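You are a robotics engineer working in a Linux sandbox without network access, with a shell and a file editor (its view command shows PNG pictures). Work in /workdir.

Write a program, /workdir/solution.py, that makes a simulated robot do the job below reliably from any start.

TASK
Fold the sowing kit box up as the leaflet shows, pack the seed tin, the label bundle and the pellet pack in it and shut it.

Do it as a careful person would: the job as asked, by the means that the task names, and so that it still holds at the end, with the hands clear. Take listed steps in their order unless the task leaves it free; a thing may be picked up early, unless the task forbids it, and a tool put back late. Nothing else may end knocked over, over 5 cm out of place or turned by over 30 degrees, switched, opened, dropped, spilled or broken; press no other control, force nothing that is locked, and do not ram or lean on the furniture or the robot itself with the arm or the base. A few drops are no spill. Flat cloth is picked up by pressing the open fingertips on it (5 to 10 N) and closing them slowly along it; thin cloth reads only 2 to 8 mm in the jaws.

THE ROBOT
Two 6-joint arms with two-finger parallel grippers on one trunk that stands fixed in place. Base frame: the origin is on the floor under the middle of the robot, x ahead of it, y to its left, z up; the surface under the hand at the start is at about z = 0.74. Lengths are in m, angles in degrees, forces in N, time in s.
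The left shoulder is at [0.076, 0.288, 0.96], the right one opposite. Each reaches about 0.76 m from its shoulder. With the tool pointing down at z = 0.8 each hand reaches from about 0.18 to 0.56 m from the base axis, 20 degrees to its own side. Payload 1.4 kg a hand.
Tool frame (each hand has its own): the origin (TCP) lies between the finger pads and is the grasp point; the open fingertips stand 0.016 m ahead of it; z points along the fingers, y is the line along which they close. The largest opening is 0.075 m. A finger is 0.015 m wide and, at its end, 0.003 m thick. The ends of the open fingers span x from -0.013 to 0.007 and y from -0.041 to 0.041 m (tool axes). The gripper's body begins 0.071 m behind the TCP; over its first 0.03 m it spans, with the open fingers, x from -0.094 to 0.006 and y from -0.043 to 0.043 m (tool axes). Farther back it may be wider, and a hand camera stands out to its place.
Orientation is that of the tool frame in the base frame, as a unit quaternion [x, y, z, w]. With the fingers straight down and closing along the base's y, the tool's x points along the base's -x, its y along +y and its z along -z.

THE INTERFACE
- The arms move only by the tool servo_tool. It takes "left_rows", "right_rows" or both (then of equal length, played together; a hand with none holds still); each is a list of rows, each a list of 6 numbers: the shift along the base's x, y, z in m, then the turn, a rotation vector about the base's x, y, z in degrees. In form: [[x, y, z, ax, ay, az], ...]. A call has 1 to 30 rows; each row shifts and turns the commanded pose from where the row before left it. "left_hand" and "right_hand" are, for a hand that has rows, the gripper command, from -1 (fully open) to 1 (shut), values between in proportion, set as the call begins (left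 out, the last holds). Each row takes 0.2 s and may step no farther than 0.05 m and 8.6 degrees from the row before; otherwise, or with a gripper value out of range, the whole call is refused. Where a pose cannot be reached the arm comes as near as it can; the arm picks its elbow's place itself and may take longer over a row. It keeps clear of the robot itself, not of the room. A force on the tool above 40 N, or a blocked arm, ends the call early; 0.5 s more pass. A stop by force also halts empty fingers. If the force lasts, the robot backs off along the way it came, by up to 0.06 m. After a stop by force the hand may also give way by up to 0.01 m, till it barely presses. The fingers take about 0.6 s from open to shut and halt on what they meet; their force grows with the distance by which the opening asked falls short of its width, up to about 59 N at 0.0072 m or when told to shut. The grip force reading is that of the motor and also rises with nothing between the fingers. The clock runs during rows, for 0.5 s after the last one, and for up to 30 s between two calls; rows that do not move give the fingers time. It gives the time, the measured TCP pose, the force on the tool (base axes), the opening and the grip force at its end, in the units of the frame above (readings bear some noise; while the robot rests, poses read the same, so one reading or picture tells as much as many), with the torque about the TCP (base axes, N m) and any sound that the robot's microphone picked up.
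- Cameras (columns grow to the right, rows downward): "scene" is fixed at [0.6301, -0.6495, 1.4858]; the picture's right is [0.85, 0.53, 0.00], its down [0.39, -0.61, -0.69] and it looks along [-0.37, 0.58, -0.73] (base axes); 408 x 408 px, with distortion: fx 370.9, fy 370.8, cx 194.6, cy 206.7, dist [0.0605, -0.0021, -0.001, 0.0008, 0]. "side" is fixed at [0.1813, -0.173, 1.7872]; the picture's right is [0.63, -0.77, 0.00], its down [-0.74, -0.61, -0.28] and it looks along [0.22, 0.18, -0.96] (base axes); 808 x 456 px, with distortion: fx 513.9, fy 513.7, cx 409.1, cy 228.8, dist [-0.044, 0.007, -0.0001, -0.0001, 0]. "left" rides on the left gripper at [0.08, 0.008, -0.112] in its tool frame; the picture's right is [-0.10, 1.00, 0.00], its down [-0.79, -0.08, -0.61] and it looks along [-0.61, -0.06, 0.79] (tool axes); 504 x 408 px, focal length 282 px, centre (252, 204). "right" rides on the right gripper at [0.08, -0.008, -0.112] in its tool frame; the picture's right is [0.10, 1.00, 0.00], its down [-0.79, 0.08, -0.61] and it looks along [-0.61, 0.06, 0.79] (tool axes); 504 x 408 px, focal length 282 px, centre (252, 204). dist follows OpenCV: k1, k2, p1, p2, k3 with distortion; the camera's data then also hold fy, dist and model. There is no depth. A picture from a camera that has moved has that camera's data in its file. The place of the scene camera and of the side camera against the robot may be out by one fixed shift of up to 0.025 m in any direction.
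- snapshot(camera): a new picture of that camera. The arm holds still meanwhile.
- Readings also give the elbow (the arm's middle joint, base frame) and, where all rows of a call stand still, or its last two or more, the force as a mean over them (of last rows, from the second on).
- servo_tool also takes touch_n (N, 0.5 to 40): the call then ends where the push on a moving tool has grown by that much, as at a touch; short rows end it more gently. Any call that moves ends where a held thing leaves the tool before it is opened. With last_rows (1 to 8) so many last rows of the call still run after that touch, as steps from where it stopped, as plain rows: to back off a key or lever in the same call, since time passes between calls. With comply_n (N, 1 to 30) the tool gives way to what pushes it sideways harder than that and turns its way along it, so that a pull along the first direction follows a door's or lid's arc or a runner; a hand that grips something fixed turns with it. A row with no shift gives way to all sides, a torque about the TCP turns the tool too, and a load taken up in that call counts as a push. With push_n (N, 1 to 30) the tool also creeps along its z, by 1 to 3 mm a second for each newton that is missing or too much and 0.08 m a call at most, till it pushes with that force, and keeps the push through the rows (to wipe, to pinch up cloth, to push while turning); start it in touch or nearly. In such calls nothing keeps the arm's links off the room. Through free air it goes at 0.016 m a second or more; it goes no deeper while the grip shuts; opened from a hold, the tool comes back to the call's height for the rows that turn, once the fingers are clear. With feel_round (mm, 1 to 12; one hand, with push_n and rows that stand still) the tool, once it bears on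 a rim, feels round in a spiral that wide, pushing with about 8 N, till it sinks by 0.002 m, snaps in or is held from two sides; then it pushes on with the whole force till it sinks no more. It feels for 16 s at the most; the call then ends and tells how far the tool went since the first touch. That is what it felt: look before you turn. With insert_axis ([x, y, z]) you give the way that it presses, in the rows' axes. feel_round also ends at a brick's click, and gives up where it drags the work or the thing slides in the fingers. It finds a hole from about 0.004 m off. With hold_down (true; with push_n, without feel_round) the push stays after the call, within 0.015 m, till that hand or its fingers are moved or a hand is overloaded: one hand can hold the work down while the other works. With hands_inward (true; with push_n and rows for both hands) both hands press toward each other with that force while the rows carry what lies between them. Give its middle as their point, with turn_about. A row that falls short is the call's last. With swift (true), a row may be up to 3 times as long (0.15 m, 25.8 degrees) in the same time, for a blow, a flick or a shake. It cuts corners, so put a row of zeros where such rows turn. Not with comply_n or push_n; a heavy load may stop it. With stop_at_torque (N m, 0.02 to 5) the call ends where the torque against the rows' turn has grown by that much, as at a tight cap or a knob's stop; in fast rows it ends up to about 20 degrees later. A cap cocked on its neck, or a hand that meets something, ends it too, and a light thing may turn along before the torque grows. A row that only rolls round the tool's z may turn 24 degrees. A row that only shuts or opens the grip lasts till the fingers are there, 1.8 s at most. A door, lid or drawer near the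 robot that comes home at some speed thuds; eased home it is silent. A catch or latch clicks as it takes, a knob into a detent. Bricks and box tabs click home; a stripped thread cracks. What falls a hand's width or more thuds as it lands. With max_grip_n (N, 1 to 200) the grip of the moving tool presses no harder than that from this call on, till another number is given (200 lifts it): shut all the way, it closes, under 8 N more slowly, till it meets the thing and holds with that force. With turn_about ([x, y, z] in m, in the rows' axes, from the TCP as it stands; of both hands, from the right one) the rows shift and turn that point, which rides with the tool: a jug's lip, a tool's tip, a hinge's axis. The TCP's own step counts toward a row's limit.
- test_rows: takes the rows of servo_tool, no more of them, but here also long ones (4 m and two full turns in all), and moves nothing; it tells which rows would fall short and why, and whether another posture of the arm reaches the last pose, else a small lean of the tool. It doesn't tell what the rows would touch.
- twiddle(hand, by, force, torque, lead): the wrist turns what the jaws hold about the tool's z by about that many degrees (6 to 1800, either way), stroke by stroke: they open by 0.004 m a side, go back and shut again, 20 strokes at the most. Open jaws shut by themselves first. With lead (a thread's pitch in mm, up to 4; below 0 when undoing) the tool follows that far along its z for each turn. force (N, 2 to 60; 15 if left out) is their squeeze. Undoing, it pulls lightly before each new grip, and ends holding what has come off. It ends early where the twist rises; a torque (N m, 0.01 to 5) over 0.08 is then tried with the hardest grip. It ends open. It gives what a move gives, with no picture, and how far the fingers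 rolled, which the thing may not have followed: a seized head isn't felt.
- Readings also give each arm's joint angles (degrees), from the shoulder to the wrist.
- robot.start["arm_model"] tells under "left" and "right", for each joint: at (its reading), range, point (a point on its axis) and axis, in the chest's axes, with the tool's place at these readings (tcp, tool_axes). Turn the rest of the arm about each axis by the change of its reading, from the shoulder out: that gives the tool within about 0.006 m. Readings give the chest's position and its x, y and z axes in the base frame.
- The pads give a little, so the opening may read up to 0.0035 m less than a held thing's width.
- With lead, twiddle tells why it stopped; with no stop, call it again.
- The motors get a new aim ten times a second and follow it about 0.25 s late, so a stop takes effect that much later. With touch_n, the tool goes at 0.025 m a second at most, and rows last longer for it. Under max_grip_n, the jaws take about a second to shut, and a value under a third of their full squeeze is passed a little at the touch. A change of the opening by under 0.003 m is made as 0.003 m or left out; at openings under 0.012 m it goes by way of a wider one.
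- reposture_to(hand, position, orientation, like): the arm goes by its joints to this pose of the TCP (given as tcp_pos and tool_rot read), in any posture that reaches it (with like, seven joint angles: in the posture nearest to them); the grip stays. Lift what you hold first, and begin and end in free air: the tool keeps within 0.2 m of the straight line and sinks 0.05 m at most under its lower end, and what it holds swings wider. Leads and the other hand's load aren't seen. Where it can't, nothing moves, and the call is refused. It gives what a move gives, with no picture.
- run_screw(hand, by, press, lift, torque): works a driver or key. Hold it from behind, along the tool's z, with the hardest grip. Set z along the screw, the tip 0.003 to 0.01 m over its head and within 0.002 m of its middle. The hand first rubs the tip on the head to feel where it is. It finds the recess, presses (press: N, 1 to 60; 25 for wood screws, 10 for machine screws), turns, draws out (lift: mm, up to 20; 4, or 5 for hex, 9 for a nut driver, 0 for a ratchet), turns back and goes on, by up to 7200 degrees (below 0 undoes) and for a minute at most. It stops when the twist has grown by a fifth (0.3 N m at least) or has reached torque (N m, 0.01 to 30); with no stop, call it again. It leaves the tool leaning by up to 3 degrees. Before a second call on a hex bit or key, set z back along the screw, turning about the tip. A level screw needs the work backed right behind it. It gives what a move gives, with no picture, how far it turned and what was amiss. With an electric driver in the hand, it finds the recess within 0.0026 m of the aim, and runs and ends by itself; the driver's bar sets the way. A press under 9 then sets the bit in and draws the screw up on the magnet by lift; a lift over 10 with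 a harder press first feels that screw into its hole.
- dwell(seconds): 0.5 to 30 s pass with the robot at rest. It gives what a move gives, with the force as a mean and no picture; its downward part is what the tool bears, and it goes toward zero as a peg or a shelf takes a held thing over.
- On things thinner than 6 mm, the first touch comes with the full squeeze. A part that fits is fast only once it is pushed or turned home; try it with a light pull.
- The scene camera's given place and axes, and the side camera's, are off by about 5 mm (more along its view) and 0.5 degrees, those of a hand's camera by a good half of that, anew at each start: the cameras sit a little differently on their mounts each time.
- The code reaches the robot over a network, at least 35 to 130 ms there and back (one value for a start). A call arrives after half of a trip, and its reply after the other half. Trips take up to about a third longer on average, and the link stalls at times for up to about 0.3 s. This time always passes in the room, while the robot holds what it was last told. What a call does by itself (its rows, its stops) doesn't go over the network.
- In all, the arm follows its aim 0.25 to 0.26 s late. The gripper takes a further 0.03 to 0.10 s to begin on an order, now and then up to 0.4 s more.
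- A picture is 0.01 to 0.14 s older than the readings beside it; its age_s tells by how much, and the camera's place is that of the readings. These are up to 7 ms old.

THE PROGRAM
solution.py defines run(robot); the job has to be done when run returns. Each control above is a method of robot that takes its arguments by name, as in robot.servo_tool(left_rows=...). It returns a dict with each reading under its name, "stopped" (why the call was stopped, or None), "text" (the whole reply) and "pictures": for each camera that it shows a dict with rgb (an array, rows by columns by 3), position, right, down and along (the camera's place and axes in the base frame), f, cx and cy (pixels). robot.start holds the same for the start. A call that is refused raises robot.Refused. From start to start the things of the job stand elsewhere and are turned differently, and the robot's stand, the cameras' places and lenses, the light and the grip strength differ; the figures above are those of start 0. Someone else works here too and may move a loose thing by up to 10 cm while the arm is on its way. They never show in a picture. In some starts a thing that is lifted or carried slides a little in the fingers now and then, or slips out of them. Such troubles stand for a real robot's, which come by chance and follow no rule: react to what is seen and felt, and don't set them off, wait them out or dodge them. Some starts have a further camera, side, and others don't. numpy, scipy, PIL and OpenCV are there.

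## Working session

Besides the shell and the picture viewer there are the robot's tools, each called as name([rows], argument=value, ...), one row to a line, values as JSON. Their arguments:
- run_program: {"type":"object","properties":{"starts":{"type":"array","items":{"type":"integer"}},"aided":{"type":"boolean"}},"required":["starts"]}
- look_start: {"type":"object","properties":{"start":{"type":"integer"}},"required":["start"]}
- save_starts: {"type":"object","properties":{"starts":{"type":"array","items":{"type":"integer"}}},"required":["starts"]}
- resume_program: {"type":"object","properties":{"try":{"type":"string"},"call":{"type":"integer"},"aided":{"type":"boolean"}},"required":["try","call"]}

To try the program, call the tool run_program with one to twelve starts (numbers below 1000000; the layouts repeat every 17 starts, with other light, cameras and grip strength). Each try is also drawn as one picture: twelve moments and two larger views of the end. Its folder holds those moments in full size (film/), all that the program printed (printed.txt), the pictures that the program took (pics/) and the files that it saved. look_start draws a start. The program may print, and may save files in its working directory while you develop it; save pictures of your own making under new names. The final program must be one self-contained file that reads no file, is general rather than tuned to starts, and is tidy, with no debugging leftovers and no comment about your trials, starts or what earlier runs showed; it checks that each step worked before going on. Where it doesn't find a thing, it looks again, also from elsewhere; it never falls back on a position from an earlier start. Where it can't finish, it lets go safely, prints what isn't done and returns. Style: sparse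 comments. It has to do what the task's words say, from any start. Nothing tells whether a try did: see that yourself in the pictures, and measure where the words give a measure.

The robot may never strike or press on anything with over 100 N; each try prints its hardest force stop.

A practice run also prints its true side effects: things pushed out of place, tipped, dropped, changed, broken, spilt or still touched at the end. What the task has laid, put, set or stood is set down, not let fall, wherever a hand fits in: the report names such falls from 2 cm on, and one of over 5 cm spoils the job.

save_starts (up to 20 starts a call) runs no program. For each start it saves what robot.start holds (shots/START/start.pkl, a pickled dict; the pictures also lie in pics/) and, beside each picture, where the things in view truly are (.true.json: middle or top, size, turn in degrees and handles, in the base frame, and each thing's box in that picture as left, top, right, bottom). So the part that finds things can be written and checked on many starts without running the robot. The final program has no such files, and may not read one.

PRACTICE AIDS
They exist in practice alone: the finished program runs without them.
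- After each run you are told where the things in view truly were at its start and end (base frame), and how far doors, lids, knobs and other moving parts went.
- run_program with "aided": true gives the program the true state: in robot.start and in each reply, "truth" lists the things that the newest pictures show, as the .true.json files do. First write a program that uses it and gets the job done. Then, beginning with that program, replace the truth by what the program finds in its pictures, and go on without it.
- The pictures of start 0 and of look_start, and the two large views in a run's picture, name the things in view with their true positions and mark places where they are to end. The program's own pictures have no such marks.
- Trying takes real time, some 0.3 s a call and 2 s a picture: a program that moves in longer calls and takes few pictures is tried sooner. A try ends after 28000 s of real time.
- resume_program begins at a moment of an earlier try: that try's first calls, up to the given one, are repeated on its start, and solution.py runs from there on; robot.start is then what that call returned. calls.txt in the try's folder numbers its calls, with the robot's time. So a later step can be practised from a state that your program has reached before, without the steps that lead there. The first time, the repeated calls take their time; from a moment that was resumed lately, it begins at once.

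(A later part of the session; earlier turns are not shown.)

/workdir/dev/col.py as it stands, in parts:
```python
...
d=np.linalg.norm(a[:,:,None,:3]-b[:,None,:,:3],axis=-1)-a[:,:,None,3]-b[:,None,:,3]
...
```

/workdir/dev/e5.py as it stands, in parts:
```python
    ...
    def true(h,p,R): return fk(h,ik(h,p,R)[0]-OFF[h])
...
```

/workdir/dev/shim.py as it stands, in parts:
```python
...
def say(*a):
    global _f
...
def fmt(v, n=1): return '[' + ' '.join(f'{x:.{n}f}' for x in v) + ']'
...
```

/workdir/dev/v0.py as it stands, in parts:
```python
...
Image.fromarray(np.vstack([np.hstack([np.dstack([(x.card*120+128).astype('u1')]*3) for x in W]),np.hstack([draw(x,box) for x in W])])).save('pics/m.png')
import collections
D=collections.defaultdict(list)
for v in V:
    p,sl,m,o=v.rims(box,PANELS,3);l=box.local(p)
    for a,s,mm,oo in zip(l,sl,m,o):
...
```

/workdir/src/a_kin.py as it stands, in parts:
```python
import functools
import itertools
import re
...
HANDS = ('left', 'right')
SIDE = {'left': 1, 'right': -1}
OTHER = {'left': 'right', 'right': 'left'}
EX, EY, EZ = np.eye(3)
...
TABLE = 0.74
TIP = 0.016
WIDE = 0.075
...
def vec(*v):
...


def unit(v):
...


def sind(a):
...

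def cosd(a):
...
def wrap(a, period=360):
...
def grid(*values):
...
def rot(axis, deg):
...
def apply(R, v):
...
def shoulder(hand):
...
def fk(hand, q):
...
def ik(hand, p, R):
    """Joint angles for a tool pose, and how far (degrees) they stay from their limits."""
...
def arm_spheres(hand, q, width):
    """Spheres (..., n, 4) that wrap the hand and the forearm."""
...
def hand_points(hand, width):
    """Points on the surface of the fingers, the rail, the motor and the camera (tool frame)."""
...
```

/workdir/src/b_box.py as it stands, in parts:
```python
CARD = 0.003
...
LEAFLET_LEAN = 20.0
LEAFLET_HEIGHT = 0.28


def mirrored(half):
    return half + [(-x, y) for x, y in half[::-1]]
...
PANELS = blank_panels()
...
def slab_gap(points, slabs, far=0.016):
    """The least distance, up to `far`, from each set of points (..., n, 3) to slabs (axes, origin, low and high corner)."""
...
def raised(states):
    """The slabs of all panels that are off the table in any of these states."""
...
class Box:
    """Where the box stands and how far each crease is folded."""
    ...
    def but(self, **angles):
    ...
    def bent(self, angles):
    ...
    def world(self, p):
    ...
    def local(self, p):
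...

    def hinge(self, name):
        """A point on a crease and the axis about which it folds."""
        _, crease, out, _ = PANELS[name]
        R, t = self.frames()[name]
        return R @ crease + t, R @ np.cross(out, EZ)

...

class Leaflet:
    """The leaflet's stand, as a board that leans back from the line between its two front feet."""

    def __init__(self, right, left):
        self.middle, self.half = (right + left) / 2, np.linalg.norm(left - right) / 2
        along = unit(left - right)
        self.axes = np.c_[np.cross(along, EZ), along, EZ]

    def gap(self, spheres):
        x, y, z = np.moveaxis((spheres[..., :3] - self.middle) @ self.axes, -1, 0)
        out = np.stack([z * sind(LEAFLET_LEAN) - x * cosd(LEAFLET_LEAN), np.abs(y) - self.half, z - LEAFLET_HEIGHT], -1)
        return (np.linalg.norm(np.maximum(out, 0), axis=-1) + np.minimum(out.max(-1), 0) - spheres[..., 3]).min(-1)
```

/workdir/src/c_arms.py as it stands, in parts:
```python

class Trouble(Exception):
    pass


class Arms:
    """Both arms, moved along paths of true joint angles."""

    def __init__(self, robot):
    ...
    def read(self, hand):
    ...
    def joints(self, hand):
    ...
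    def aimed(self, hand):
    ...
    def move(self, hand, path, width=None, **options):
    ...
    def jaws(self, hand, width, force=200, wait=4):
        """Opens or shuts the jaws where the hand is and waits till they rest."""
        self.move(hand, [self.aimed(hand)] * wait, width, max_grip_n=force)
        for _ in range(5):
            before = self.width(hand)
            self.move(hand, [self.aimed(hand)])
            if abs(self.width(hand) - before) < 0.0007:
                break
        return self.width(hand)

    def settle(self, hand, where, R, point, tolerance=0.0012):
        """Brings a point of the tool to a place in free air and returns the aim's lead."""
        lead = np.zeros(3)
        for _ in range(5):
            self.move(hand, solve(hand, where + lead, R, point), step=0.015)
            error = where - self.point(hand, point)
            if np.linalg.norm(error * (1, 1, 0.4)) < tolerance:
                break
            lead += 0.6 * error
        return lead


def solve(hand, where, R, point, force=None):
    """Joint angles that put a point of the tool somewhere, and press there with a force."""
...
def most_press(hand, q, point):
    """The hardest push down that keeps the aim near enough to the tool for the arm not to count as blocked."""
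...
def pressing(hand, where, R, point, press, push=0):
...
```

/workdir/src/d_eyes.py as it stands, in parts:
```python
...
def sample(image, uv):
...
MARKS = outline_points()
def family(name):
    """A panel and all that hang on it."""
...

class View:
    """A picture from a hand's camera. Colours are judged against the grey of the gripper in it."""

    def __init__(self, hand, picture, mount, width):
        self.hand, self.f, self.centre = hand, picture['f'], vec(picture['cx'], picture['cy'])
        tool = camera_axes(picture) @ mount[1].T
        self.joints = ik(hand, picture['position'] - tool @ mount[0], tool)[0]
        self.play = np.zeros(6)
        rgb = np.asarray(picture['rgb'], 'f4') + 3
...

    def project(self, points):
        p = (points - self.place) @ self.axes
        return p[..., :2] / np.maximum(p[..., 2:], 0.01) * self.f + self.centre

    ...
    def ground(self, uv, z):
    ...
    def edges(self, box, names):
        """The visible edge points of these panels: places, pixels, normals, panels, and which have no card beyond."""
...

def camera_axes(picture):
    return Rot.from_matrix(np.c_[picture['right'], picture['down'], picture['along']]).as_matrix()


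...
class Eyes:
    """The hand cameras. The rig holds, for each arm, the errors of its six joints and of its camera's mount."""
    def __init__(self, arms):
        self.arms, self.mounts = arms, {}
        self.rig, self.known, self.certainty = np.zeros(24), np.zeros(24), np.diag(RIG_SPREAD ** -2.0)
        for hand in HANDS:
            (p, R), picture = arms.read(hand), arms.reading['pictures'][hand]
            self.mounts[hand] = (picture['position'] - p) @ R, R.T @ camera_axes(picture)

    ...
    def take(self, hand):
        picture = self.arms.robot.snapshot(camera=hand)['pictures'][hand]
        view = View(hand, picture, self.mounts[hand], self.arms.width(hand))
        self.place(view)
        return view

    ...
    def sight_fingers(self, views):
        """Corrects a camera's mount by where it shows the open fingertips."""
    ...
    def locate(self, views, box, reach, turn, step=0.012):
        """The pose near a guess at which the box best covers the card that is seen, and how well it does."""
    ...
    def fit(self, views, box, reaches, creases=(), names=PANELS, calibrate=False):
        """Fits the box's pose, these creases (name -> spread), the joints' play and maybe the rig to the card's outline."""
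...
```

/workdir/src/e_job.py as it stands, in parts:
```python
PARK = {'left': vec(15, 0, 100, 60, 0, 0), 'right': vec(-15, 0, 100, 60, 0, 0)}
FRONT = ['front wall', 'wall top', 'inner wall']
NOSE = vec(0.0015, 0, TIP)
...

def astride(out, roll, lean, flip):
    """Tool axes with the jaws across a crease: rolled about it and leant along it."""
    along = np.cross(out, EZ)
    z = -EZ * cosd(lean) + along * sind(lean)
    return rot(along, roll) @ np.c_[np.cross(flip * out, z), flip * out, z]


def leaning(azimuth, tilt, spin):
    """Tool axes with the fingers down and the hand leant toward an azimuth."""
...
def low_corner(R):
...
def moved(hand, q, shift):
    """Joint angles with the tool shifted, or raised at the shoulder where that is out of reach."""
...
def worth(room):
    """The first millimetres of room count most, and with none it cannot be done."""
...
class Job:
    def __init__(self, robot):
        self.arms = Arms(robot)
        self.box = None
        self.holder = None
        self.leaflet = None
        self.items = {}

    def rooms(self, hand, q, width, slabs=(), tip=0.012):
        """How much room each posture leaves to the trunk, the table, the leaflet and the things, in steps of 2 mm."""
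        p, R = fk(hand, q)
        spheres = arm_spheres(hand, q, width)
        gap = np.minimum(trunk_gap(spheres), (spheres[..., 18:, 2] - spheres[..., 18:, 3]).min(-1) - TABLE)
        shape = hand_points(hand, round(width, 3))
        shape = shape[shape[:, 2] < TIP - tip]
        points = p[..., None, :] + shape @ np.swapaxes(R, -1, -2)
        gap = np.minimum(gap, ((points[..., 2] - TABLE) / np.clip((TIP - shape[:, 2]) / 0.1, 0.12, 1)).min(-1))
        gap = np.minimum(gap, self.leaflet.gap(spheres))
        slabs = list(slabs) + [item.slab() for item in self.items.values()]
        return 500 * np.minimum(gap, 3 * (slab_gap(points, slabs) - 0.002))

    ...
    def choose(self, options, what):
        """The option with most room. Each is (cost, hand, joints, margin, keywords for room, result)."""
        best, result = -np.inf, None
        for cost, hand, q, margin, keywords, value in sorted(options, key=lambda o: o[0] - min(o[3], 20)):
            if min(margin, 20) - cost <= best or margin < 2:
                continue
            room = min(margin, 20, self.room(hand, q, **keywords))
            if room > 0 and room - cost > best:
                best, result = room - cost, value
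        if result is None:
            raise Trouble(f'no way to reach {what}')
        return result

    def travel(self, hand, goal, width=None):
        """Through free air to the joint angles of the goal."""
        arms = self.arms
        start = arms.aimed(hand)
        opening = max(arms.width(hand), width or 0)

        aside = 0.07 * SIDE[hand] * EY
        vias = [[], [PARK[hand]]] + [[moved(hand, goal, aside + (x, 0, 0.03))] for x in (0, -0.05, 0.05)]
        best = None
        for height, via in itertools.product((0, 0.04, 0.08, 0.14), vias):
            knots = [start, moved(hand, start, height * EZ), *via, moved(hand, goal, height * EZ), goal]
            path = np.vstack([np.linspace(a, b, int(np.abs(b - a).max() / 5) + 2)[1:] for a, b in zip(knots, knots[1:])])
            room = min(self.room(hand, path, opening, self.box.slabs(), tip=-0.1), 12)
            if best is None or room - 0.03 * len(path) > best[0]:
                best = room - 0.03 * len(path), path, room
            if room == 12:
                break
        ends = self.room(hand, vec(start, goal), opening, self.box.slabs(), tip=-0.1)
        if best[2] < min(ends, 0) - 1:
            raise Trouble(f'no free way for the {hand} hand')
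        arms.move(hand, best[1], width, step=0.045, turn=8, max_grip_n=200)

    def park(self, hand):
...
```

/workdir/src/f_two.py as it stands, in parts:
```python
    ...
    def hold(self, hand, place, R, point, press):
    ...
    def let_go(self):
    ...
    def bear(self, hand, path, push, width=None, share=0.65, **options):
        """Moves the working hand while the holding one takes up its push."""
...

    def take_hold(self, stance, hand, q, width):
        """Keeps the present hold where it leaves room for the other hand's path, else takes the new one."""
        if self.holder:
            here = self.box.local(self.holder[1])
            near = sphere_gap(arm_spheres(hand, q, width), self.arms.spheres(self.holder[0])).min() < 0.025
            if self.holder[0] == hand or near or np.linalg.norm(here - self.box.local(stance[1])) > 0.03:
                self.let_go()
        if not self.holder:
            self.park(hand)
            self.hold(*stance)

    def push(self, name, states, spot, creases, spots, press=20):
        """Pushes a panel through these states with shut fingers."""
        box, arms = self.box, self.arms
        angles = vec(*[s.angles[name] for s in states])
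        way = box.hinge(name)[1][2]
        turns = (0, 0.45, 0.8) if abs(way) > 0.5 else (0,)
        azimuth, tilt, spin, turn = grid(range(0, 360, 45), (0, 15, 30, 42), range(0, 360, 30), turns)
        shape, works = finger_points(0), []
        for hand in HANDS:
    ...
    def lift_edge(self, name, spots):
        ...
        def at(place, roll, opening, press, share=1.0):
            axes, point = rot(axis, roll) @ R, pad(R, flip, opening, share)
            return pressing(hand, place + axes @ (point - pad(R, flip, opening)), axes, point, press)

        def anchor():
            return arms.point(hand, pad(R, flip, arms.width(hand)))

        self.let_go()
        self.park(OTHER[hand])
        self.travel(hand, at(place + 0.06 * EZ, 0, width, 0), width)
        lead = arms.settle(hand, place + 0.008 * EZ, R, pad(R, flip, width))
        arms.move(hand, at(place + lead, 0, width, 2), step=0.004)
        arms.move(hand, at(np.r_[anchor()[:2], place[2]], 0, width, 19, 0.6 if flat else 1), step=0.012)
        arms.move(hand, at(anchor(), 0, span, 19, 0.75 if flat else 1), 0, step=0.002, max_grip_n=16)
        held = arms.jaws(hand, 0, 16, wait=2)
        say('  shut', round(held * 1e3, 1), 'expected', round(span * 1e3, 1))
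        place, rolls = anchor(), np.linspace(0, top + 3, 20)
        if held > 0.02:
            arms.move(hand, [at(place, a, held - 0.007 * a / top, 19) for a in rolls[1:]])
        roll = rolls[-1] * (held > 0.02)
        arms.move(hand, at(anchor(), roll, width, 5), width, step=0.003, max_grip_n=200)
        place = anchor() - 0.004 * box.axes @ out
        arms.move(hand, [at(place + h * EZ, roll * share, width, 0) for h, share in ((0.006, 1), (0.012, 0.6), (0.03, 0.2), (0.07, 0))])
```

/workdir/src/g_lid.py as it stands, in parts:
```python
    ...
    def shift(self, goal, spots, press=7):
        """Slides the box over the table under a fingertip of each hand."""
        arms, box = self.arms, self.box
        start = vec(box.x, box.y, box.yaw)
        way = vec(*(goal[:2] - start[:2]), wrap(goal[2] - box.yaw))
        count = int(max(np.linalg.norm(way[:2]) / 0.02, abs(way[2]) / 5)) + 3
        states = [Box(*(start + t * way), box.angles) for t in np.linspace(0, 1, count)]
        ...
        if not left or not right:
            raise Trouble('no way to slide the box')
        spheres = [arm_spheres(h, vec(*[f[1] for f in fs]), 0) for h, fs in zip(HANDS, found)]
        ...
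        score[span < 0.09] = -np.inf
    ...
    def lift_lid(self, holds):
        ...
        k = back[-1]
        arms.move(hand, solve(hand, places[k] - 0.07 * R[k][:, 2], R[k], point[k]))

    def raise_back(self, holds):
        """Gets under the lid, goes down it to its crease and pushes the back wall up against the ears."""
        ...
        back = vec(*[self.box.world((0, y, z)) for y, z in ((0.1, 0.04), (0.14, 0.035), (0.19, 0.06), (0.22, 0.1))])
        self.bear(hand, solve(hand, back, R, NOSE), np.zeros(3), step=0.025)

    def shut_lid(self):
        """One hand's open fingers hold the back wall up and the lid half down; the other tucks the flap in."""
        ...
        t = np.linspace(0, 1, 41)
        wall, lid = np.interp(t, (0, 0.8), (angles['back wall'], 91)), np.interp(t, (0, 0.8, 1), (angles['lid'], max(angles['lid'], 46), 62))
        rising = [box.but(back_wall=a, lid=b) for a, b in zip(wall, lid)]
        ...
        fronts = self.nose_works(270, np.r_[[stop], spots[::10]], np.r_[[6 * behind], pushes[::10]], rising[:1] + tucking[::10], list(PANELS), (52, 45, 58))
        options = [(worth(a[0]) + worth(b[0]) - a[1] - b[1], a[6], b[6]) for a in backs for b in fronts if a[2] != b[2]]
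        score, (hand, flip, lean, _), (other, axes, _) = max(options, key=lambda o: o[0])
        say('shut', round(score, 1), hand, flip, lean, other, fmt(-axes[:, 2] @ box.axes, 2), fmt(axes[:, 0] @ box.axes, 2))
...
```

```bash
cd /workdir && ls shots/ shots/0 shots/0/pics runs/003_start0 runs/003_start0/pics | head -90; python -c "
import json;d=json.load(open('shots/0/pics/000_side.true.json'))
for t in d['things']:
    if 'box ' not in t['name']: print(t)
print(d.keys())
print(open('shots/0/pics/000_left.json').read())
"; cat dev/mont.py dev/col.py
```

```text
runs/003_start0:
calls.txt
film
film.png
l00.png
l01.png
l02.png
l03.png
l04.png
l05.png
l06.png
l07.png
l08.png
l09.png
l10.png
l11.png
l12.png
l13.png
l14.png
l15.png
log.pkl
pics
printed.txt
r00.png
r01.png
r02.png
r03.png
r04.png
r05.png
r06.png
r07.png
r08.png
scene.png
side.png
solution.py

runs/003_start0/pics:
000_left.json
000_left.png
000_right.json
000_right.png
000_scene.json
000_scene.png
000_side.json
000_side.png
003_left.json
003_left.png
005_left.json
005_left.png
008_left.json
008_left.png
010_left.json
010_left.png
012_left.json
012_left.png
015_left.json
015_left.png
017_left.json
017_left.png
019_left.json
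019_left.png
022_left.json
022_left.png
024_left.json
024_left.png
027_left.json
027_left.png
029_left.json
029_left.png
031_left.json
031_left.png
034_left.json
034_left.png
037_left.json
037_left.png
039_left.json
039_left.png
042_side.json
042_side.png
043_scene.json
043_scene.png
045_right.json
045_right.png
047_right.json
047_right.png
050_right.json
050_right.png
052_right.json
052_right.png
055_right.json
{'name': 'sowing kit box', 'centre': [0.406, 0.093, 0.741], 'size': [0.163, 0.153, 0.003], 'yaw': 16.0, 'tilt': 0, 'foot_top_z': [0.74, 0.743], 'box': [332, 190, 429, 264]}
{'name': 'seed tin', 'centre': [0.613, -0.158, 0.75], 'size': [0.053, 0.053, 0.02], 'yaw': 118.0, 'tilt': 0, 'foot_top_z': [0.74, 0.76], 'box': [523, 199, 550, 226]}
{'name': 'label bundle', 'centre': [0.431, -0.2, 0.749], 'size': [0.1, 0.02, 0.018], 'yaw': -17.0, 'tilt': 0, 'foot_top_z': [0.74, 0.758], 'box': [481, 274, 519, 307]}
{'name': 'pellet pack', 'centre': [0.342, -0.332, 0.75], 'size': [0.07, 0.045, 0.02], 'yaw': -178.0, 'tilt': 0, 'foot_top_z': [0.74, 0.76]}
dict_keys(['time_s', 'things'])
{"position": [0.2444, 0.085, 1.0635], "right": [0.098, 0.9952, -0.0041], "down": [0.788, -0.0751, 0.6111], "along": [0.6078, -0.0631, -0.7916], "f": 282.3, "cx": 252.0, "cy": 204.0, "age_s": 0.035}
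import sys
from PIL import Image, ImageDraw
def mont(files,out,cols=2,scale=1.0,crop=None):
    ims=[Image.open(f).convert('RGB') for f in files]
    if crop: ims=[i.crop(crop) for i in ims]
    ims=[i.resize((int(i.width*scale),int(i.height*scale)),Image.LANCZOS) for i in ims]
    w=max(i.width for i in ims);h=max(i.height for i in ims)
    W=Image.new('RGB',(w*cols,h*((len(ims)+cols-1)//cols)))
    for k,i in enumerate(ims):
        ImageDraw.Draw(i).text((3,3),files[k].split('/')[-1],fill=(255,0,0))
        W.paste(i,((k%cols)*w,(k//cols)*h))
    W.save(out)
if __name__=='__main__':
    mont(sys.argv[4:],sys.argv[1],int(sys.argv[2]),float(sys.argv[3]))
exec(open('/workdir/src/a_kin.py').read())
import pickle,re
np.set_printoptions(precision=3,suppress=True,linewidth=170)
D=pickle.load(open('/workdir/runs/016_start0/D.pkl','rb'))
QL=[];QR=[];QB=[]
for kind,pr,Rr,p0,p1,Rl,tx in D:
    m=re.search(r'left hand would fall short: row (\d) \(row \d: the arm would meet (.*?); short by ([\d.]+) m',tx)
    if 'right hand' in tx or not m: continue
    if int(m[1])!=(4 if kind=='arm' else 2): continue
    p=p1+unit(p0-p1)*float(m[3])
    if 'other' in m[2]: QL.append(ik('left',p,Rl)[0]);QR.append(ik('right',pr,Rr)[0])
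    else: QB.append(ik('left',p,Rl)[0])
QL,QR,QB=map(np.array,(QL,QR,QB))

def sph(h,q,x):
    p,R,J,A=chain(h,q);s=arm_spheres(h,q,0.075)
    s[:,[6,7,8,9,12,13,14,15],3]+=x[7];s[:,[10,11,16,17],3]+=x[8];s[:,[4,5],3]+=x[9];s[:,[0,1,3],3]+=x[10];s[:,18,3]=x[11]
    ex=[np.c_[J[:,4]+A[:,4]*x[0],0*q[:,0]+x[1]],np.c_[J[:,3]+A[:,4]*x[2],0*q[:,0]+x[3]],np.c_[J[:,3]+A[:,3]*x[4],0*q[:,0]+x[5]],np.c_[J[:,3]-A[:,3]*x[4],0*q[:,0]+x[5]],np.c_[J[:,4],0*q[:,0]+x[6]]]
    return np.concatenate([s,np.stack(ex,1)],1)
best=None
for x0 in ([.06,.035,0,.04,.03,.035,.04],[-.06,.035,0,.04,.03,.035,.04],[.04,.045,.04,.04,.03,.035,.04],[.07,.035,.05,.03,.03,.035,.04]):
    x0=np.r_[x0,-.01,0,0,0,.04]
    f=lambda x:np.r_[sphere_gap(sph('left',QL,x),sph('right',QR,x)),(x-x0)*0.3]
    r=least_squares(f,x0,loss='cauchy',f_scale=0.01);print(r.x,round(r.cost,4),np.percentile(r.fun[:-12],[0,5,25,50,75,90,95,100]))
    if best is None or r.cost<best.cost: best=r
a,b=sph('left',QL,best.x),sph('right',QR,best.x)
d=np.linalg.norm(a[:,:,None,:3]-b[:,None,:,:3],axis=-1)-a[:,:,None,3]-b[:,None,:,3]
for k in np.argsort(-d.min((1,2)))[:12]: print(round(d[k].min(),3),np.unravel_index(d[k].argmin(),d[k].shape),np.round(QL[k]),np.round(QR[k]))
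```

```bash
cd /workdir && python dev/mont.py pics/m.png 3 0.8 runs/003_start0/l01.png runs/003_start0/r00.png runs/003_start0/r01.png runs/003_start0/l09.png runs/003_start0/r03.png runs/003_start0/r06.png
```

```text
(no output)
```

View /workdir/pics/m.png

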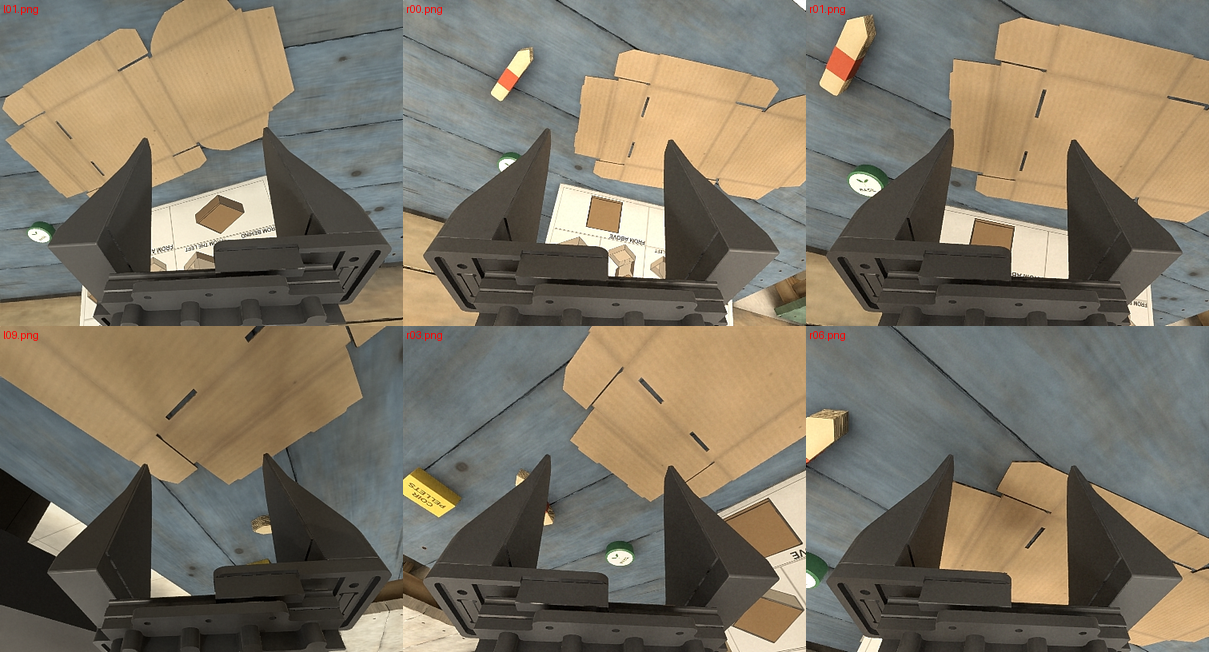

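```bash
cd /workdir && for r in 044 045 046; do echo "== $r"; awk '/^def run\(robot\)/{f=1} f' runs/${r}*/solution.py; done; echo; ./oe 045 | cut -c1-170 | tail -42
```

```text
== 044
def run(robot):
    spy,job=aided_job(robot)
    self=job;arms=job.arms;hand='right'
    def tell(w):
        a={n:spy.truth[n]['now'] for n in FRONT}
        b=job.box.bent(a);R,t=b.frames()['inner wall']
        say(w,fmt(a.values()),'tab',fmt(b.local(R@vec(0,-0.1808,0.0015)+t)*1e3,2),arms.reading[hand+'_grip_force'],arms.width(hand),repr(arms.reading['text'][-200:]) if 'ound' in arms.reading.get('text','') else '')
    p,R=arms.pose(hand);here=arms.point(hand,NOSE);axis=job.box.hinge('front wall')[1]
    def go(roll,f,dy=0):
        arms.move(hand,[solve(hand,here+dy*job.box.axes[:,1],rot(axis,roll)@R,NOSE,-f*EZ)]*2);tell(f'roll {roll} f {f}')
    go(-8,5,0.001)
    arms.jaws(hand,0,200);tell('hard')
    for r in (-14,-20,-8,0,6,-8): go(r,8)
    for w in (0.008,0.011,0.014,0.008):
        arms.jaws(hand,w,200);tell(f'w {w}')
    self.let_go()
    beside=arms.spheres(hand)
    score, ridge = max((self.ridge_stance('left', x, job.box, beside) for x in (-0.06,-0.045,0.045,0.06)), key=lambda r: r[0])
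    say(score,fmt(job.box.local(ridge[1])*1e3))
== 045
def run(robot):
    spy,job=aided_job(robot)
    self=job;arms=job.arms;hand='right'
    def tell(w):
        for c in ('side','right','scene'):
            spy.snapshot(c)
            if 'wall top' in spy.fresh and 'inner wall' in spy.fresh: break
        else: w+=' STALE'
        a={n:spy.truth[n]['now'] for n in FRONT}
        b=job.box.bent(a);R,t=b.frames()['inner wall']
        say(w,c,fmt(a.values()),'tab',fmt(b.local(R@vec(0,-0.1808,0.0015)+t)*1e3,2),arms.reading[hand+'_grip_force'],arms.width(hand))
    p,R=arms.pose(hand);here=arms.point(hand,NOSE);axis=job.box.hinge('front wall')[1]
    def go(roll,f,dy=0):
        arms.move(hand,[solve(hand,here+dy*job.box.axes[:,1],rot(axis,roll)@R,NOSE,-f*EZ)]*2);tell(f'roll {roll} f {f}')
    go(-8,3,0.002)
    for w in (0.008,0.0125,0.008,0.0125):
        arms.jaws(hand,w,200);tell(f'w {w}')
    for r,f in ((-4,5),(0,7),(4,7),(0,7),(-4,7),(-8,3)): go(r,f,0.002)
    for w in (0.016,0.02,0.026,0.035):
        arms.jaws(hand,w,200);tell(f'w {w}')
== 046
def run(robot):
    spy,job=aided_job(robot)
    self=job;arms=job.arms;hand='right'
    def tell(w):
        for c in ('side','right','scene'):
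            spy.snapshot(c)
            if 'wall top' in spy.fresh and 'inner wall' in spy.fresh: break
        else: w+=' STALE'
        a={n:spy.truth[n]['now'] for n in FRONT}
        b=job.box.bent(a);R,t=b.frames()['inner wall']
        say(w,c,fmt(a.values()),'tab',fmt(b.local(R@vec(0,-0.1808,0.0015)+t)*1e3,2))
    p,R=arms.pose(hand);here=arms.point(hand,NOSE)
    self.leave(hand,here[None]+0.02*EZ,R[None],NOSE[None])
    self.let_go();self.park('left');tell('free')
    box=job.box
    place=box.world(vec(0,-0.072,0.052));opts=[]
    for h in HANDS:
        for az,tilt,spin in zip(*grid(range(0,360,45),(0,10,20),(90,270))):
            R=box.axes@leaning(az,tilt,spin)
            q,m=ik(h,place-R@NOSE,R)
            opts.append((0.3*tilt+max(25-most_press(h,q,NOSE),0),h,q,m,dict(width=0,box=box,skip=FRONT+['left front ear','right front ear']),(h,R)))
    h,R=self.choose(opts,'top');say(h,fmt(-R[:,2]@box.axes,2),fmt(R[:,0]@box.axes,2))
    self.park(OTHER[h])
    self.hold(h,place,R,NOSE,6);tell('6')
    for f in (10,15,20,26):
        arms.move(h, pressing(h, self.holder[1], R, NOSE, f), step=0.012);tell(str(f))
    self.let_go();self.park(h);tell('free');robot.dwell(seconds=10);spy.n+=1;tell('later')

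== box 398 91 16.2 tilt1 FW=90 WT=69 IW=111 LS=89 LFE=90 LBE=82 RS=90 RFE=90 RBE=81
#376 R[5 -73 15] w8 f[-2 -1 -2]
roll -8 f 3 side [90.1 66.7 113.2] tab [-0.00 -70.27 2.98] 31.7 0.0085
#378 R[6 -73 15] w8 f[-2 -1 -3]  box 398 91 16.2
#379 R[6 -73 15] w8 f[-1 -1 -4]
w 0.008 side [90.1 66.7 113.2] tab [-0.00 -70.27 2.98] 31.8 0.0085
#381 R[6 -72 14] w13 f[1 1 -2] WT=70 IW=104
#382 R[6 -72 14] w13 f[0 0 -2]
w 0.0125 side [89.5 70.2 104.5] tab [0.00 -65.66 2.91] 1.4 0.0129
#384 R[6 -73 14] w9 f[0 0 -2] IW=110
#385 R[6 -73 14] w9 f[0 -2 -3]
w 0.008 side [90.0 69.8 110.3] tab [0.00 -70.30 2.65] 9.4 0.0092
#387 R[5 -73 12] w12 f[0 -1 0] IW=108
#388 R[5 -73 12] w12 f[0 0 0]
w 0.0125 side [89.8 69.7 108.1] tab [0.00 -68.33 2.72] 0.1 0.0122
#390 R[3 -72 7] w12 f[0 0 -2]
roll -4 f 5 side [89.7 69.8 107.6] tab [-0.00 -67.99 2.74] 0.8 0.0122
#392 R[2 -72 7] w13 f[0 0 -4] WT=69 IW=109
roll 0 f 7 side [90.5 68.7 109.1] tab [-0.00 -68.36 2.73] 5.6 0.0129
#394 R[1 -74 7] w14 f[2 2 -4] WT=73 IW=107
roll 4 f 7 side [90.5 73.0 107.2] tab [0.00 -70.26 2.23] 10.4 0.0141
#396 R[1 -73 7] w13 f[0 0 0] WT=75 IW=105 box 399 91 16.9 stopped in row 2 (right hand): the held thing left the tool; the commanded pose is now the measured one
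roll 0 f 7 side [90.5 74.9 105.4] tab [-0.00 -70.29 2.02] 1.9 0.0126
#398 R[1 -74 5] w12 f[-3 -1 -5]  box 399 91 16.8
roll -4 f 7 side [89.8 75.4 104.8] tab [-0.00 -70.19 2.04] 0.1 0.0122
#400 R[2 -74 5] w12 f[-1 -1 1] IW=104 box 399 90 16.2
roll -8 f 3 side [89.6 75.4 103.5] tab [-0.00 -69.08 2.08] 0.0 0.0122
#402 R[2 -73 5] w16 f[-1 -1 0]  box 399 89 16.2
#403 R[2 -73 5] w16 f[-1 0 -1]
w 0.016 side [89.6 75.4 103.5] tab [-0.00 -69.08 2.08] 0.2 0.0163
#405 R[1 -75 5] w20 f[-1 0 0]  box 399 90 16.2
#406 R[1 -75 5] w20 f[-1 -1 -1]
w 0.02 side [89.6 75.4 103.5] tab [-0.00 -69.08 2.08] 0.1 0.0204
#408 R[1 -75 5] w26 f[-1 -1 -1]
#409 R[1 -75 5] w26 f[-1 -1 0]
w 0.026 side [89.6 75.4 103.5] tab [-0.00 -69.08 2.08] 0.1 0.0263
#411 R[0 -76 5] w35 f[0 -1 -1]
#412 R[0 -76 5] w35 f[-1 0 -1] RBE=80
w 0.035 side [89.6 75.4 103.5] tab [-0.00 -69.08 2.08] 0.1 0.0352
```

```bash
cd /workdir && cat dev/t3.py dev/t4.py dev/t9.py dev/t10.py dev/t11.py; tail -3 runs/057*/calls.txt | cut -c1-250; ls -la --time-style=full-iso runs/041*/ | head -20
```

```text
def run(robot):
    spy,job=aided_job(robot)
    def see(**k):
        if MOCK: job.box=job.box.but(**k)
        else: job.see()
    if MOCK: job.box=Box(.399,.089,15.9).but(left_side=86,right_side=89,left_front_ear=-28,left_back_ear=-28,right_front_ear=-17,right_back_ear=-17)
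    say('STAGE lift')
    for i in range(5):
        if job.box.angles['inner wall']+job.box.angles['wall top']>11: break
        job.lift_edge('inner wall',[0,0.02,-0.02]); see(inner_wall=16)
    for name in ('left front ear','right front ear'):
        job.fold_ear(name,155,[(0,0.06),(0,0.1),(0,0.15),(0,0.2)]); see()
    for name in ('left back ear','right back ear'):
        job.fold_ear(name,155,[(0,-0.1),(0,-0.15)]); see()
    spots=[(0,0.04),(0.03,0.04),(-0.03,0.04)]
    for name in ('left side','right side'):
        if job.box.angles[name]<84: job.right_side(name,spots+[(0,0.1),(0,0.15),(0,-0.1)]); see()
    say('STAGE raise')
    job.raise_front(spots); see()
    say('STAGE roll')
    job.roll_front(spots); see()
    job.let_go();job.park('left');job.park('right');job.see()
def run(robot):
    spy,job=aided_job(robot)
    self=job;arms=job.arms
    holds=[(0,0.04),(0.03,0.04),(-0.03,0.04),(0,0.1)]
    spot=0
    path = [a[::10] for a in self.roll_path(spot)]
    works=[(w[0],w[1]*4,*w[2:]) for w in self.astride_works(-EY, *path, FRONT + ['left front ear', 'right front ear', 'base'])]
    (hand, flip, lean, q), stance, total = self.pair(works, holds, path[0], 14, path[5][3], 'the front wall')
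    states, places, rolls, points, widths, forces = self.roll_path(spot)
    say('roll', round(total, 1), hand, flip, lean, spot, 'hold', stance[0], fmt(self.box.local(stance[1]) * 1e3), fmt(widths[::5] * 1e3, 0))
    self.take_hold(stance, hand, q, 0.04)
    R, point = self.astride_tool(-EY, rolls, points, flip, lean)
    self.come_to(hand, places[0] - 0.014 * self.box.axes[:, 1] + 0.004 * EZ, R[0], point[0], widths[0])
    at = self.follow(hand, places, R, point, forces, widths, limit=20, max_grip_n=22)
    say('jaws', arms.jaws(hand, 0.004, 22), arms.reading[hand + '_grip_force'])
    spy.photo('scene','a');spy.photo(hand,'b');spy.photo(OTHER[hand],'c')
def run(robot):
    spy,job=aided_job(robot)
    def see(**k):
        if MOCK: job.box=job.box.but(**k)
        else: job.see()
    say('STAGE fold')
    for name,s in (('left lid wing',-1),('right lid wing',1)):
        job.fold_over(name,172,[-s*0.013,s*0.012,-s*0.04],[(s*x,y) for y in (0.135,0.16,0.11) for x in (-0.06,-0.035,0.0)]);see()
    job.fold_over('lid flap',120,[0,0.03,-0.03],[(0,0.14),(0,0.16),(0,0.11)]);see()
    job.let_go();job.park('left');job.park('right');job.see()
    spy.photo('scene','a')
def run(robot):
    spy,job=aided_job(robot)
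    def see(**k):
        if MOCK: job.box=job.box.but(**k)
        else: job.see()
    H=[(0,-0.015),(0,-0.03),(0,0),(0.02,-0.02),(-0.02,-0.02)]
    job.raise_back(H);see()
    job.let_go();job.park('left');job.park('right');job.see()
    spy.photo('scene','a')
def run(robot):
    spy,job=aided_job(robot)
    for i,_ in enumerate(job.shut_lid()):
        spy.photo('scene',f's{i}');spy.summary()
    job.box=job.box.but(back_wall=90,lid=90,lid_flap=90)
    job.park('left');job.park('right');job.see()
    spy.photo('scene','a');spy.summary()
771 1281.5 s servo_tool
772 1281.6 s snapshot
773 1281.7 s snapshot
total 1804
drwxr-xr-x  4 agent agent    4096 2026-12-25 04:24:54.390510205 +0000 .
drwxr-xr-x 59 agent agent    4096 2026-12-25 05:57:41.378745011 +0000 ..
-rw-r--r--  1 agent agent    8261 1970-01-01 00:00:00.000000000 +0000 calls.txt
drwxr-xr-x  2 agent agent    4096 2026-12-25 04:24:54.370510204 +0000 film
-rw-r--r--  1 agent agent 1293930 1970-01-01 00:00:00.000000000 +0000 film.png
-rw-r--r--  1 agent agent    9362 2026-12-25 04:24:31.750874346 +0000 out.txt
drwxr-xr-x  2 agent agent    4096 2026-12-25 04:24:31.730612842 +0000 pics
-rw-r--r--  1 agent agent       0 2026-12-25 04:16:07.390112609 +0000 printed.txt
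-rw-r--r--  1 agent agent   52502 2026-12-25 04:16:06.982487960 +0000 solution.py
-rw-r--r--  1 agent agent  455538 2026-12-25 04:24:31.750874346 +0000 states.pkl
```

```bash
cd /workdir && cp -r src /tmp/src_ctx8 && python - <<'P'
import re
p='src/b_box.py';s=open(p).read()
s=s.replace('''LEAFLET_HEIGHT = 0.28
''','''LEAFLET_HEIGHT = 0.28
LEAFLET_WIDTH = 0.42
SIZES = {'seed tin': (0.053, 0.053, 0.02), 'label bundle': (0.1, 0.02, 0.018), 'pellet pack': (0.07, 0.045, 0.02)}
''')
s=s.replace('''    def hinge(self, name):''','''    def corners(self, name):
        R, t = self.frames()[name]
        outline = PANELS[name][3]
        return np.vstack([np.c_[outline, np.full(len(outline), z)] for z in (0, CARD)]) @ R.T + t

    def hinge(self, name):''')
s=s.replace('''class Leaflet:''','''class Item:
    """One of the things to pack, lying flat."""

    def __init__(self, name, place, yaw):
        self.name, self.place, self.yaw = name, np.asarray(place, float), yaw
        self.size, self.round = vec(*SIZES[name]), name == 'seed tin'

    def slab(self):
        half = self.size * (0.5, 0.5, 0)
        return rot(EZ, self.yaw), self.place, -half, self.size - half

    def outline(self, length=1.0):
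        """Points round its foot and its top, in its own frame."""
        angles = np.arange(0, 360, 22.5)
        ring = np.c_[cosd(angles), sind(angles)]
        ring = ring if self.round else np.clip(2 * ring, -1, 1) * (length, 1)
        return np.vstack([np.c_[ring / 2, 0 * angles + z] for z in (0, 1)]) * self.size

    def points(self, length=1.0):
        return self.outline(length) @ rot(EZ, self.yaw).T + self.place


class Leaflet:''')
open(p,'w').write(s)

p='src/d_eyes.py';s=open(p).read()
a=s.index('class View:');b=s.index('    def project(self, points):')
s=s[:a]+'''def masked(image, uv):
    """The sum of an image over the convex hull of these pixels."""
    low = np.maximum(np.floor(uv.min(0)), 0).astype(int)
    window = image[low[1]:max(int(uv[:, 1].max()) + 1, 0), low[0]:max(int(uv[:, 0].max()) + 1, 0)]
    if not window.size:
        return 0.0
    fine = 4 if window.size < 3000 else 1
    mask = np.zeros((fine * window.shape[0], fine * window.shape[1]), 'u1')
    cv2.fillConvexPoly(mask, cv2.convexHull((((uv - low) * fine - 0.5) * 8).astype('i4')), 255, shift=3)
    return float((cv2.resize(mask, window.shape[::-1], interpolation=cv2.INTER_AREA) * window).sum()) / 255


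class View:
    """A picture from a hand's camera. Colours are judged against the tint that the table has in that camera."""

    def __init__(self, hand, picture, mount, width, tint=None):
        self.hand, self.f, self.centre = hand, picture['f'], vec(picture['cx'], picture['cy'])
        tool = camera_axes(picture) @ mount[1].T
        self.joints = ik(hand, picture['position'] - tool @ mount[0], tool)[0]
        self.play = np.zeros(6)
        self.rgb = np.asarray(picture['rgb'], 'f4') + 3
        self.place, self.axes = mount
        self.free = np.ones(self.rgb.shape[:2], 'f4')
        shape = hand_points(hand, round(width, 3))
        shape = shape[(shape[:, 0] < 0.009) & (shape[:, 2] > -0.09)]
        fingers = [shape[(shape[:, 1] * s >= 0) & (shape[:, 2] > -0.06)] for s in (-1, 1)]
        for part in fingers + [shape[shape[:, 2] < -0.06] * (1, 1.1, 1)]:
            cv2.fillConvexPoly(self.free, cv2.convexHull(self.project(part).astype('i4')), 0)
        self.free = cv2.erode(self.free, np.ones((13, 13)))
        free = self.free > 0
        red, green, blue = cv2.split(cv2.GaussianBlur(self.rgb, (0, 0), 0.7))
        hue = np.log(np.dstack([red / blue, green * green / (red * blue)]))
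        if tint is None:
            lit = hue[free & (green > 85) & (blue < 245)]
            tint = np.median(lit[lit[:, 0] < np.percentile(lit[:, 0], 3) + 0.18], axis=0)
        self.tint, (self.warm, leaf) = tint, cv2.split(hue - tint)
        self.table = free & (self.warm < 0.14) & (leaf < 0.25) & (green > 45) & (blue < 245)
        self.brown = free & (self.warm > np.where(red > 250, 0.28, 0.42)) & (leaf > -0.2) & (leaf < 0.3)
        self.white = free & ~self.table & ~self.brown & (np.abs(leaf) < 0.2) & (blue > 130)
        self.keys = {'seed tin': free & (leaf > 0.3) & (self.warm < 0.35) & (green > 25),
                     'label bundle': free & (leaf < -0.2) & (self.warm > 0.8),
                     'pellet pack': free & (leaf > 0.3) & (self.warm > 0.45)}
        self.card = self.brown.astype('f4') - self.table
        self.gradient = np.dstack(np.gradient(cv2.GaussianBlur(np.log(green), (0, 0), 0.6))[::-1])

'''+s[b:]
s=s.replace('''

def camera_axes(picture):''','''
    def cover(self, box):
        mask = np.zeros(self.free.shape, 'u1')
        for name in PANELS:
            cv2.fillConvexPoly(mask, cv2.convexHull((self.project(box.corners(name)) * 8 - 4).astype('i4')), 1, shift=3)
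        return mask > 0

    def agreement(self, box, names):
        """How well the box covers the card that is seen, and these panels' inner edges lie on edges of the picture."""
        score = float(self.card[self.cover(box)].sum())
        points, uv, normals, _, outer = self.edges(box, names)
        if not outer.all():
            contrast = np.abs((sample(self.gradient, uv[~outer]) * normals[~outer]).sum(1))
            score += 25 * (np.minimum(contrast / 0.06, 1) - 0.3).sum()
        return score

    def evidence(self, name, box):
        """Pictures of what speaks for and against a thing, each with the share of its length that it bears on."""
        key = self.keys[name]
        if name == 'label bundle':
            return [(0.95, (key | self.brown & ~self.cover(box)).astype('f4') - self.table), (0.22, 4 * key - 2 * self.free)]
        return [(1.0, (key | self.white & (name == 'seed tin')).astype('f4') - self.table - self.brown)]


def camera_axes(picture):''')
s=s.replace("self.arms, self.mounts = arms, {}","self.arms, self.mounts, self.tints = arms, {}, {}")
s=s.replace('''self.arms.width(hand))
        self.place(view)''','''self.arms.width(hand), self.tints.get(hand))
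        self.tints[hand] = view.tint
        self.place(view)''')
s+='''
    def scan(self, views, box, name, angles):
        states = [box.bent({name: a}) for a in angles]
        return max(states, key=lambda s: sum(v.agreement(s, family(name)) for v in views))

    def track(self, views, box, changed, loose):
        """The box as these views show it. The changed creases may have any angle; the loose ones a few degrees more or less."""
        steady = [n for n in PANELS if not any(n in family(c) for c in changed)]
        box = self.fit(views, box, (24, 12, 6, 3), names=steady)[0]
        for name in changed * 2:
            box = self.scan(views, box, name, np.arange(-36 if 'ear' in name else 0, 125, 4))
        for name in (changed + loose) * 2:
            box = self.scan(views, box, name, box.angles[name] + vec(0, -1, 1, -2, 2, -4, 4, -6, 6))
        return self.fit(views, box, (3, 2), dict.fromkeys(changed + loose, 1.5))[0]

    def spot(self, views, name, box, allowed):
        """Finds a thing by its colour and fits its outline, or returns None."""
        evidence, seeds, best = [v.evidence(name, box) for v in views], [], (0.45, None)
        for view in views:
            _, _, stats, centres = cv2.connectedComponentsWithStats(cv2.dilate(view.keys[name].astype('u1'), np.ones((3, 3))))
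            for place in view.ground(centres[1:][stats[1:, 4] > 40] + 0.5, TABLE + 0.014):
                if allowed(place) and all(np.linalg.norm(place - s) > 0.02 for s in seeds):
                    seeds.append(place)
        for x, y, _ in seeds:
            z = TABLE + CARD * (slab_gap(vec((x, y, TABLE)), box.slabs()) < 0.002)

            def fits(pose):
                item = Item(name, (*pose[:2], z), pose[2])
                return [sum(masked(image, v.project(item.points(share))) for share, image in e) for v, e in zip(views, evidence)]

            pose = max((vec(x, y, a) for a in range(0, 180, 15)), key=lambda p: sum(fits(p)))
            moves = np.r_[[[0, 0, 0]], np.eye(3), -np.eye(3)] * (1, 1, 1000)
            for step in np.repeat((0.008, 0.004, 0.002, 0.001, 0.0005), 3):
                pose = max(pose + step * moves, key=lambda p: sum(fits(p)))
            item = Item(name, (*pose[:2], z), pose[2])
            areas = [cv2.contourArea(cv2.convexHull(v.project(item.points()).astype('f4'))) for v in views]
            best = max(best, ((np.array(fits(pose)) / (np.array(areas) + 50)).max(), item), key=lambda b: b[0])
        return best[1]


def plan_view(views, step=0.004):
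    """The table's plane in cells, and for each view which of them look like table, card or paper, and which it sees."""
    x, y = np.meshgrid(np.arange(0.1, 0.95, step), np.arange(-0.7, 0.7, step), indexing='ij')
    cells = np.dstack([x, y, 0 * x + TABLE])
    return cells, [np.moveaxis(sample(np.dstack([v.table, v.brown, v.white, v.free]).astype('f4'), v.project(cells)) > 0.5, 2, 0) for v in views]


def find_table(views, box):
    """Half-planes that bound the part of the table top that was seen."""
    cells, layers = plan_view(views)
    votes = sum(2.0 * table - seen for table, _, _, seen in layers)
    top = cv2.morphologyEx((votes > 0).astype('u1'), cv2.MORPH_OPEN, np.ones((5, 5)))
    top |= slab_gap(cells[..., None, :], box.slabs()) < 0.012
    _, labels, stats, _ = cv2.connectedComponentsWithStats(top)
    inside = (labels == 1 + np.argmax(stats[1:, 4])) & (votes > 0)
    return ConvexHull(cells[inside][:, :2]).equations


def find_leaflet(views):
    """The leaflet's foot is the nearest long line along which the table gives way to white paper."""
    cells, layers = plan_view(views)
    foot = np.any([table[:-5] & table[1:-4] & ~table[2:-3] & white[4:-1] & white[5:] for table, _, white, _ in layers], axis=0)
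    points, lines = cells[2:-3][foot], []
    for angle in np.arange(-40, 40.5, 1):
        across, along = (points @ rot(EZ, angle))[:, :2].T
        for offset in np.arange(0.35, 0.9, 0.003):
            on = np.unique(np.round(along[np.abs(across - offset) < 0.005] / 0.004)) * 0.004
            run = max(np.split(on, np.flatnonzero(np.diff(on) > 0.05) + 1), key=len)
            if len(run) > 30:
                ends = vec((offset, run[0], TABLE), (offset, max(run[-1], run[0] + LEAFLET_WIDTH), TABLE)) @ rot(EZ, angle).T
                lines.append((len(run), ends))
    if lines:
        nearest = min(ends[:, 0].mean() for _, ends in lines)
        return Leaflet(*max((line for line in lines if line[1][:, 0].mean() < nearest + 0.06), key=lambda line: line[0])[1])
'''
open(p,'w').write(s)

p='src/c_arms.py';s=open(p).read()
s=s.replace('''class Trouble(Exception):
    pass
''','''class Trouble(Exception):
    pass


class OutOfReach(Trouble):
    pass
''')
open(p,'w').write(s)

p='src/e_job.py';s=open(p).read()
s=s.replace('''        self.box = None
        self.holder = None
        self.leaflet = None
        self.items = {}
''','''        self.eyes = Eyes(self.arms)
        self.box = Box(0.4, 0.15, 0)
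        self.leaflet = Leaflet(vec(0.53, -0.15, TABLE), vec(0.53, 0.6, TABLE))
        self.table, self.home, self.items = None, None, {}
        self.holder, self.held_at, self.taken = None, None, None
        self.seated, self.calibrated = False, False
''')
s=s.replace("[item.slab() for item in self.items.values()]","[item.slab() for name, item in self.items.items() if name != self.taken]")
s=s.replace("raise Trouble(f'no way to reach","raise OutOfReach(f'no way to reach")
open(p,'w').write(s)

p='src/f_two.py';s=open(p).read()
s=s.replace("raise Trouble(f'no way to reach","raise OutOfReach(f'no way to reach")
a=s.index('    def take_hold(');b=s.index('    def push(self')
s=s[:a]+'''    def take_hold(self, stance):
        self.park(OTHER[stance[0]])
        self.hold(*stance)

'''+s[b:]
s=re.sub(r'self\.take_hold\(stance, .*\)','self.take_hold(stance)',s)
s=s.replace('''widths, limit=20, max_grip_n=22)
''','''widths, limit=20, max_grip_n=22)
        axis, place = self.box.hinge('front wall')[1], np.r_[arms.point(hand, NOSE)[:2], TABLE + 0.011]
        arms.jaws(hand, 0.0125)
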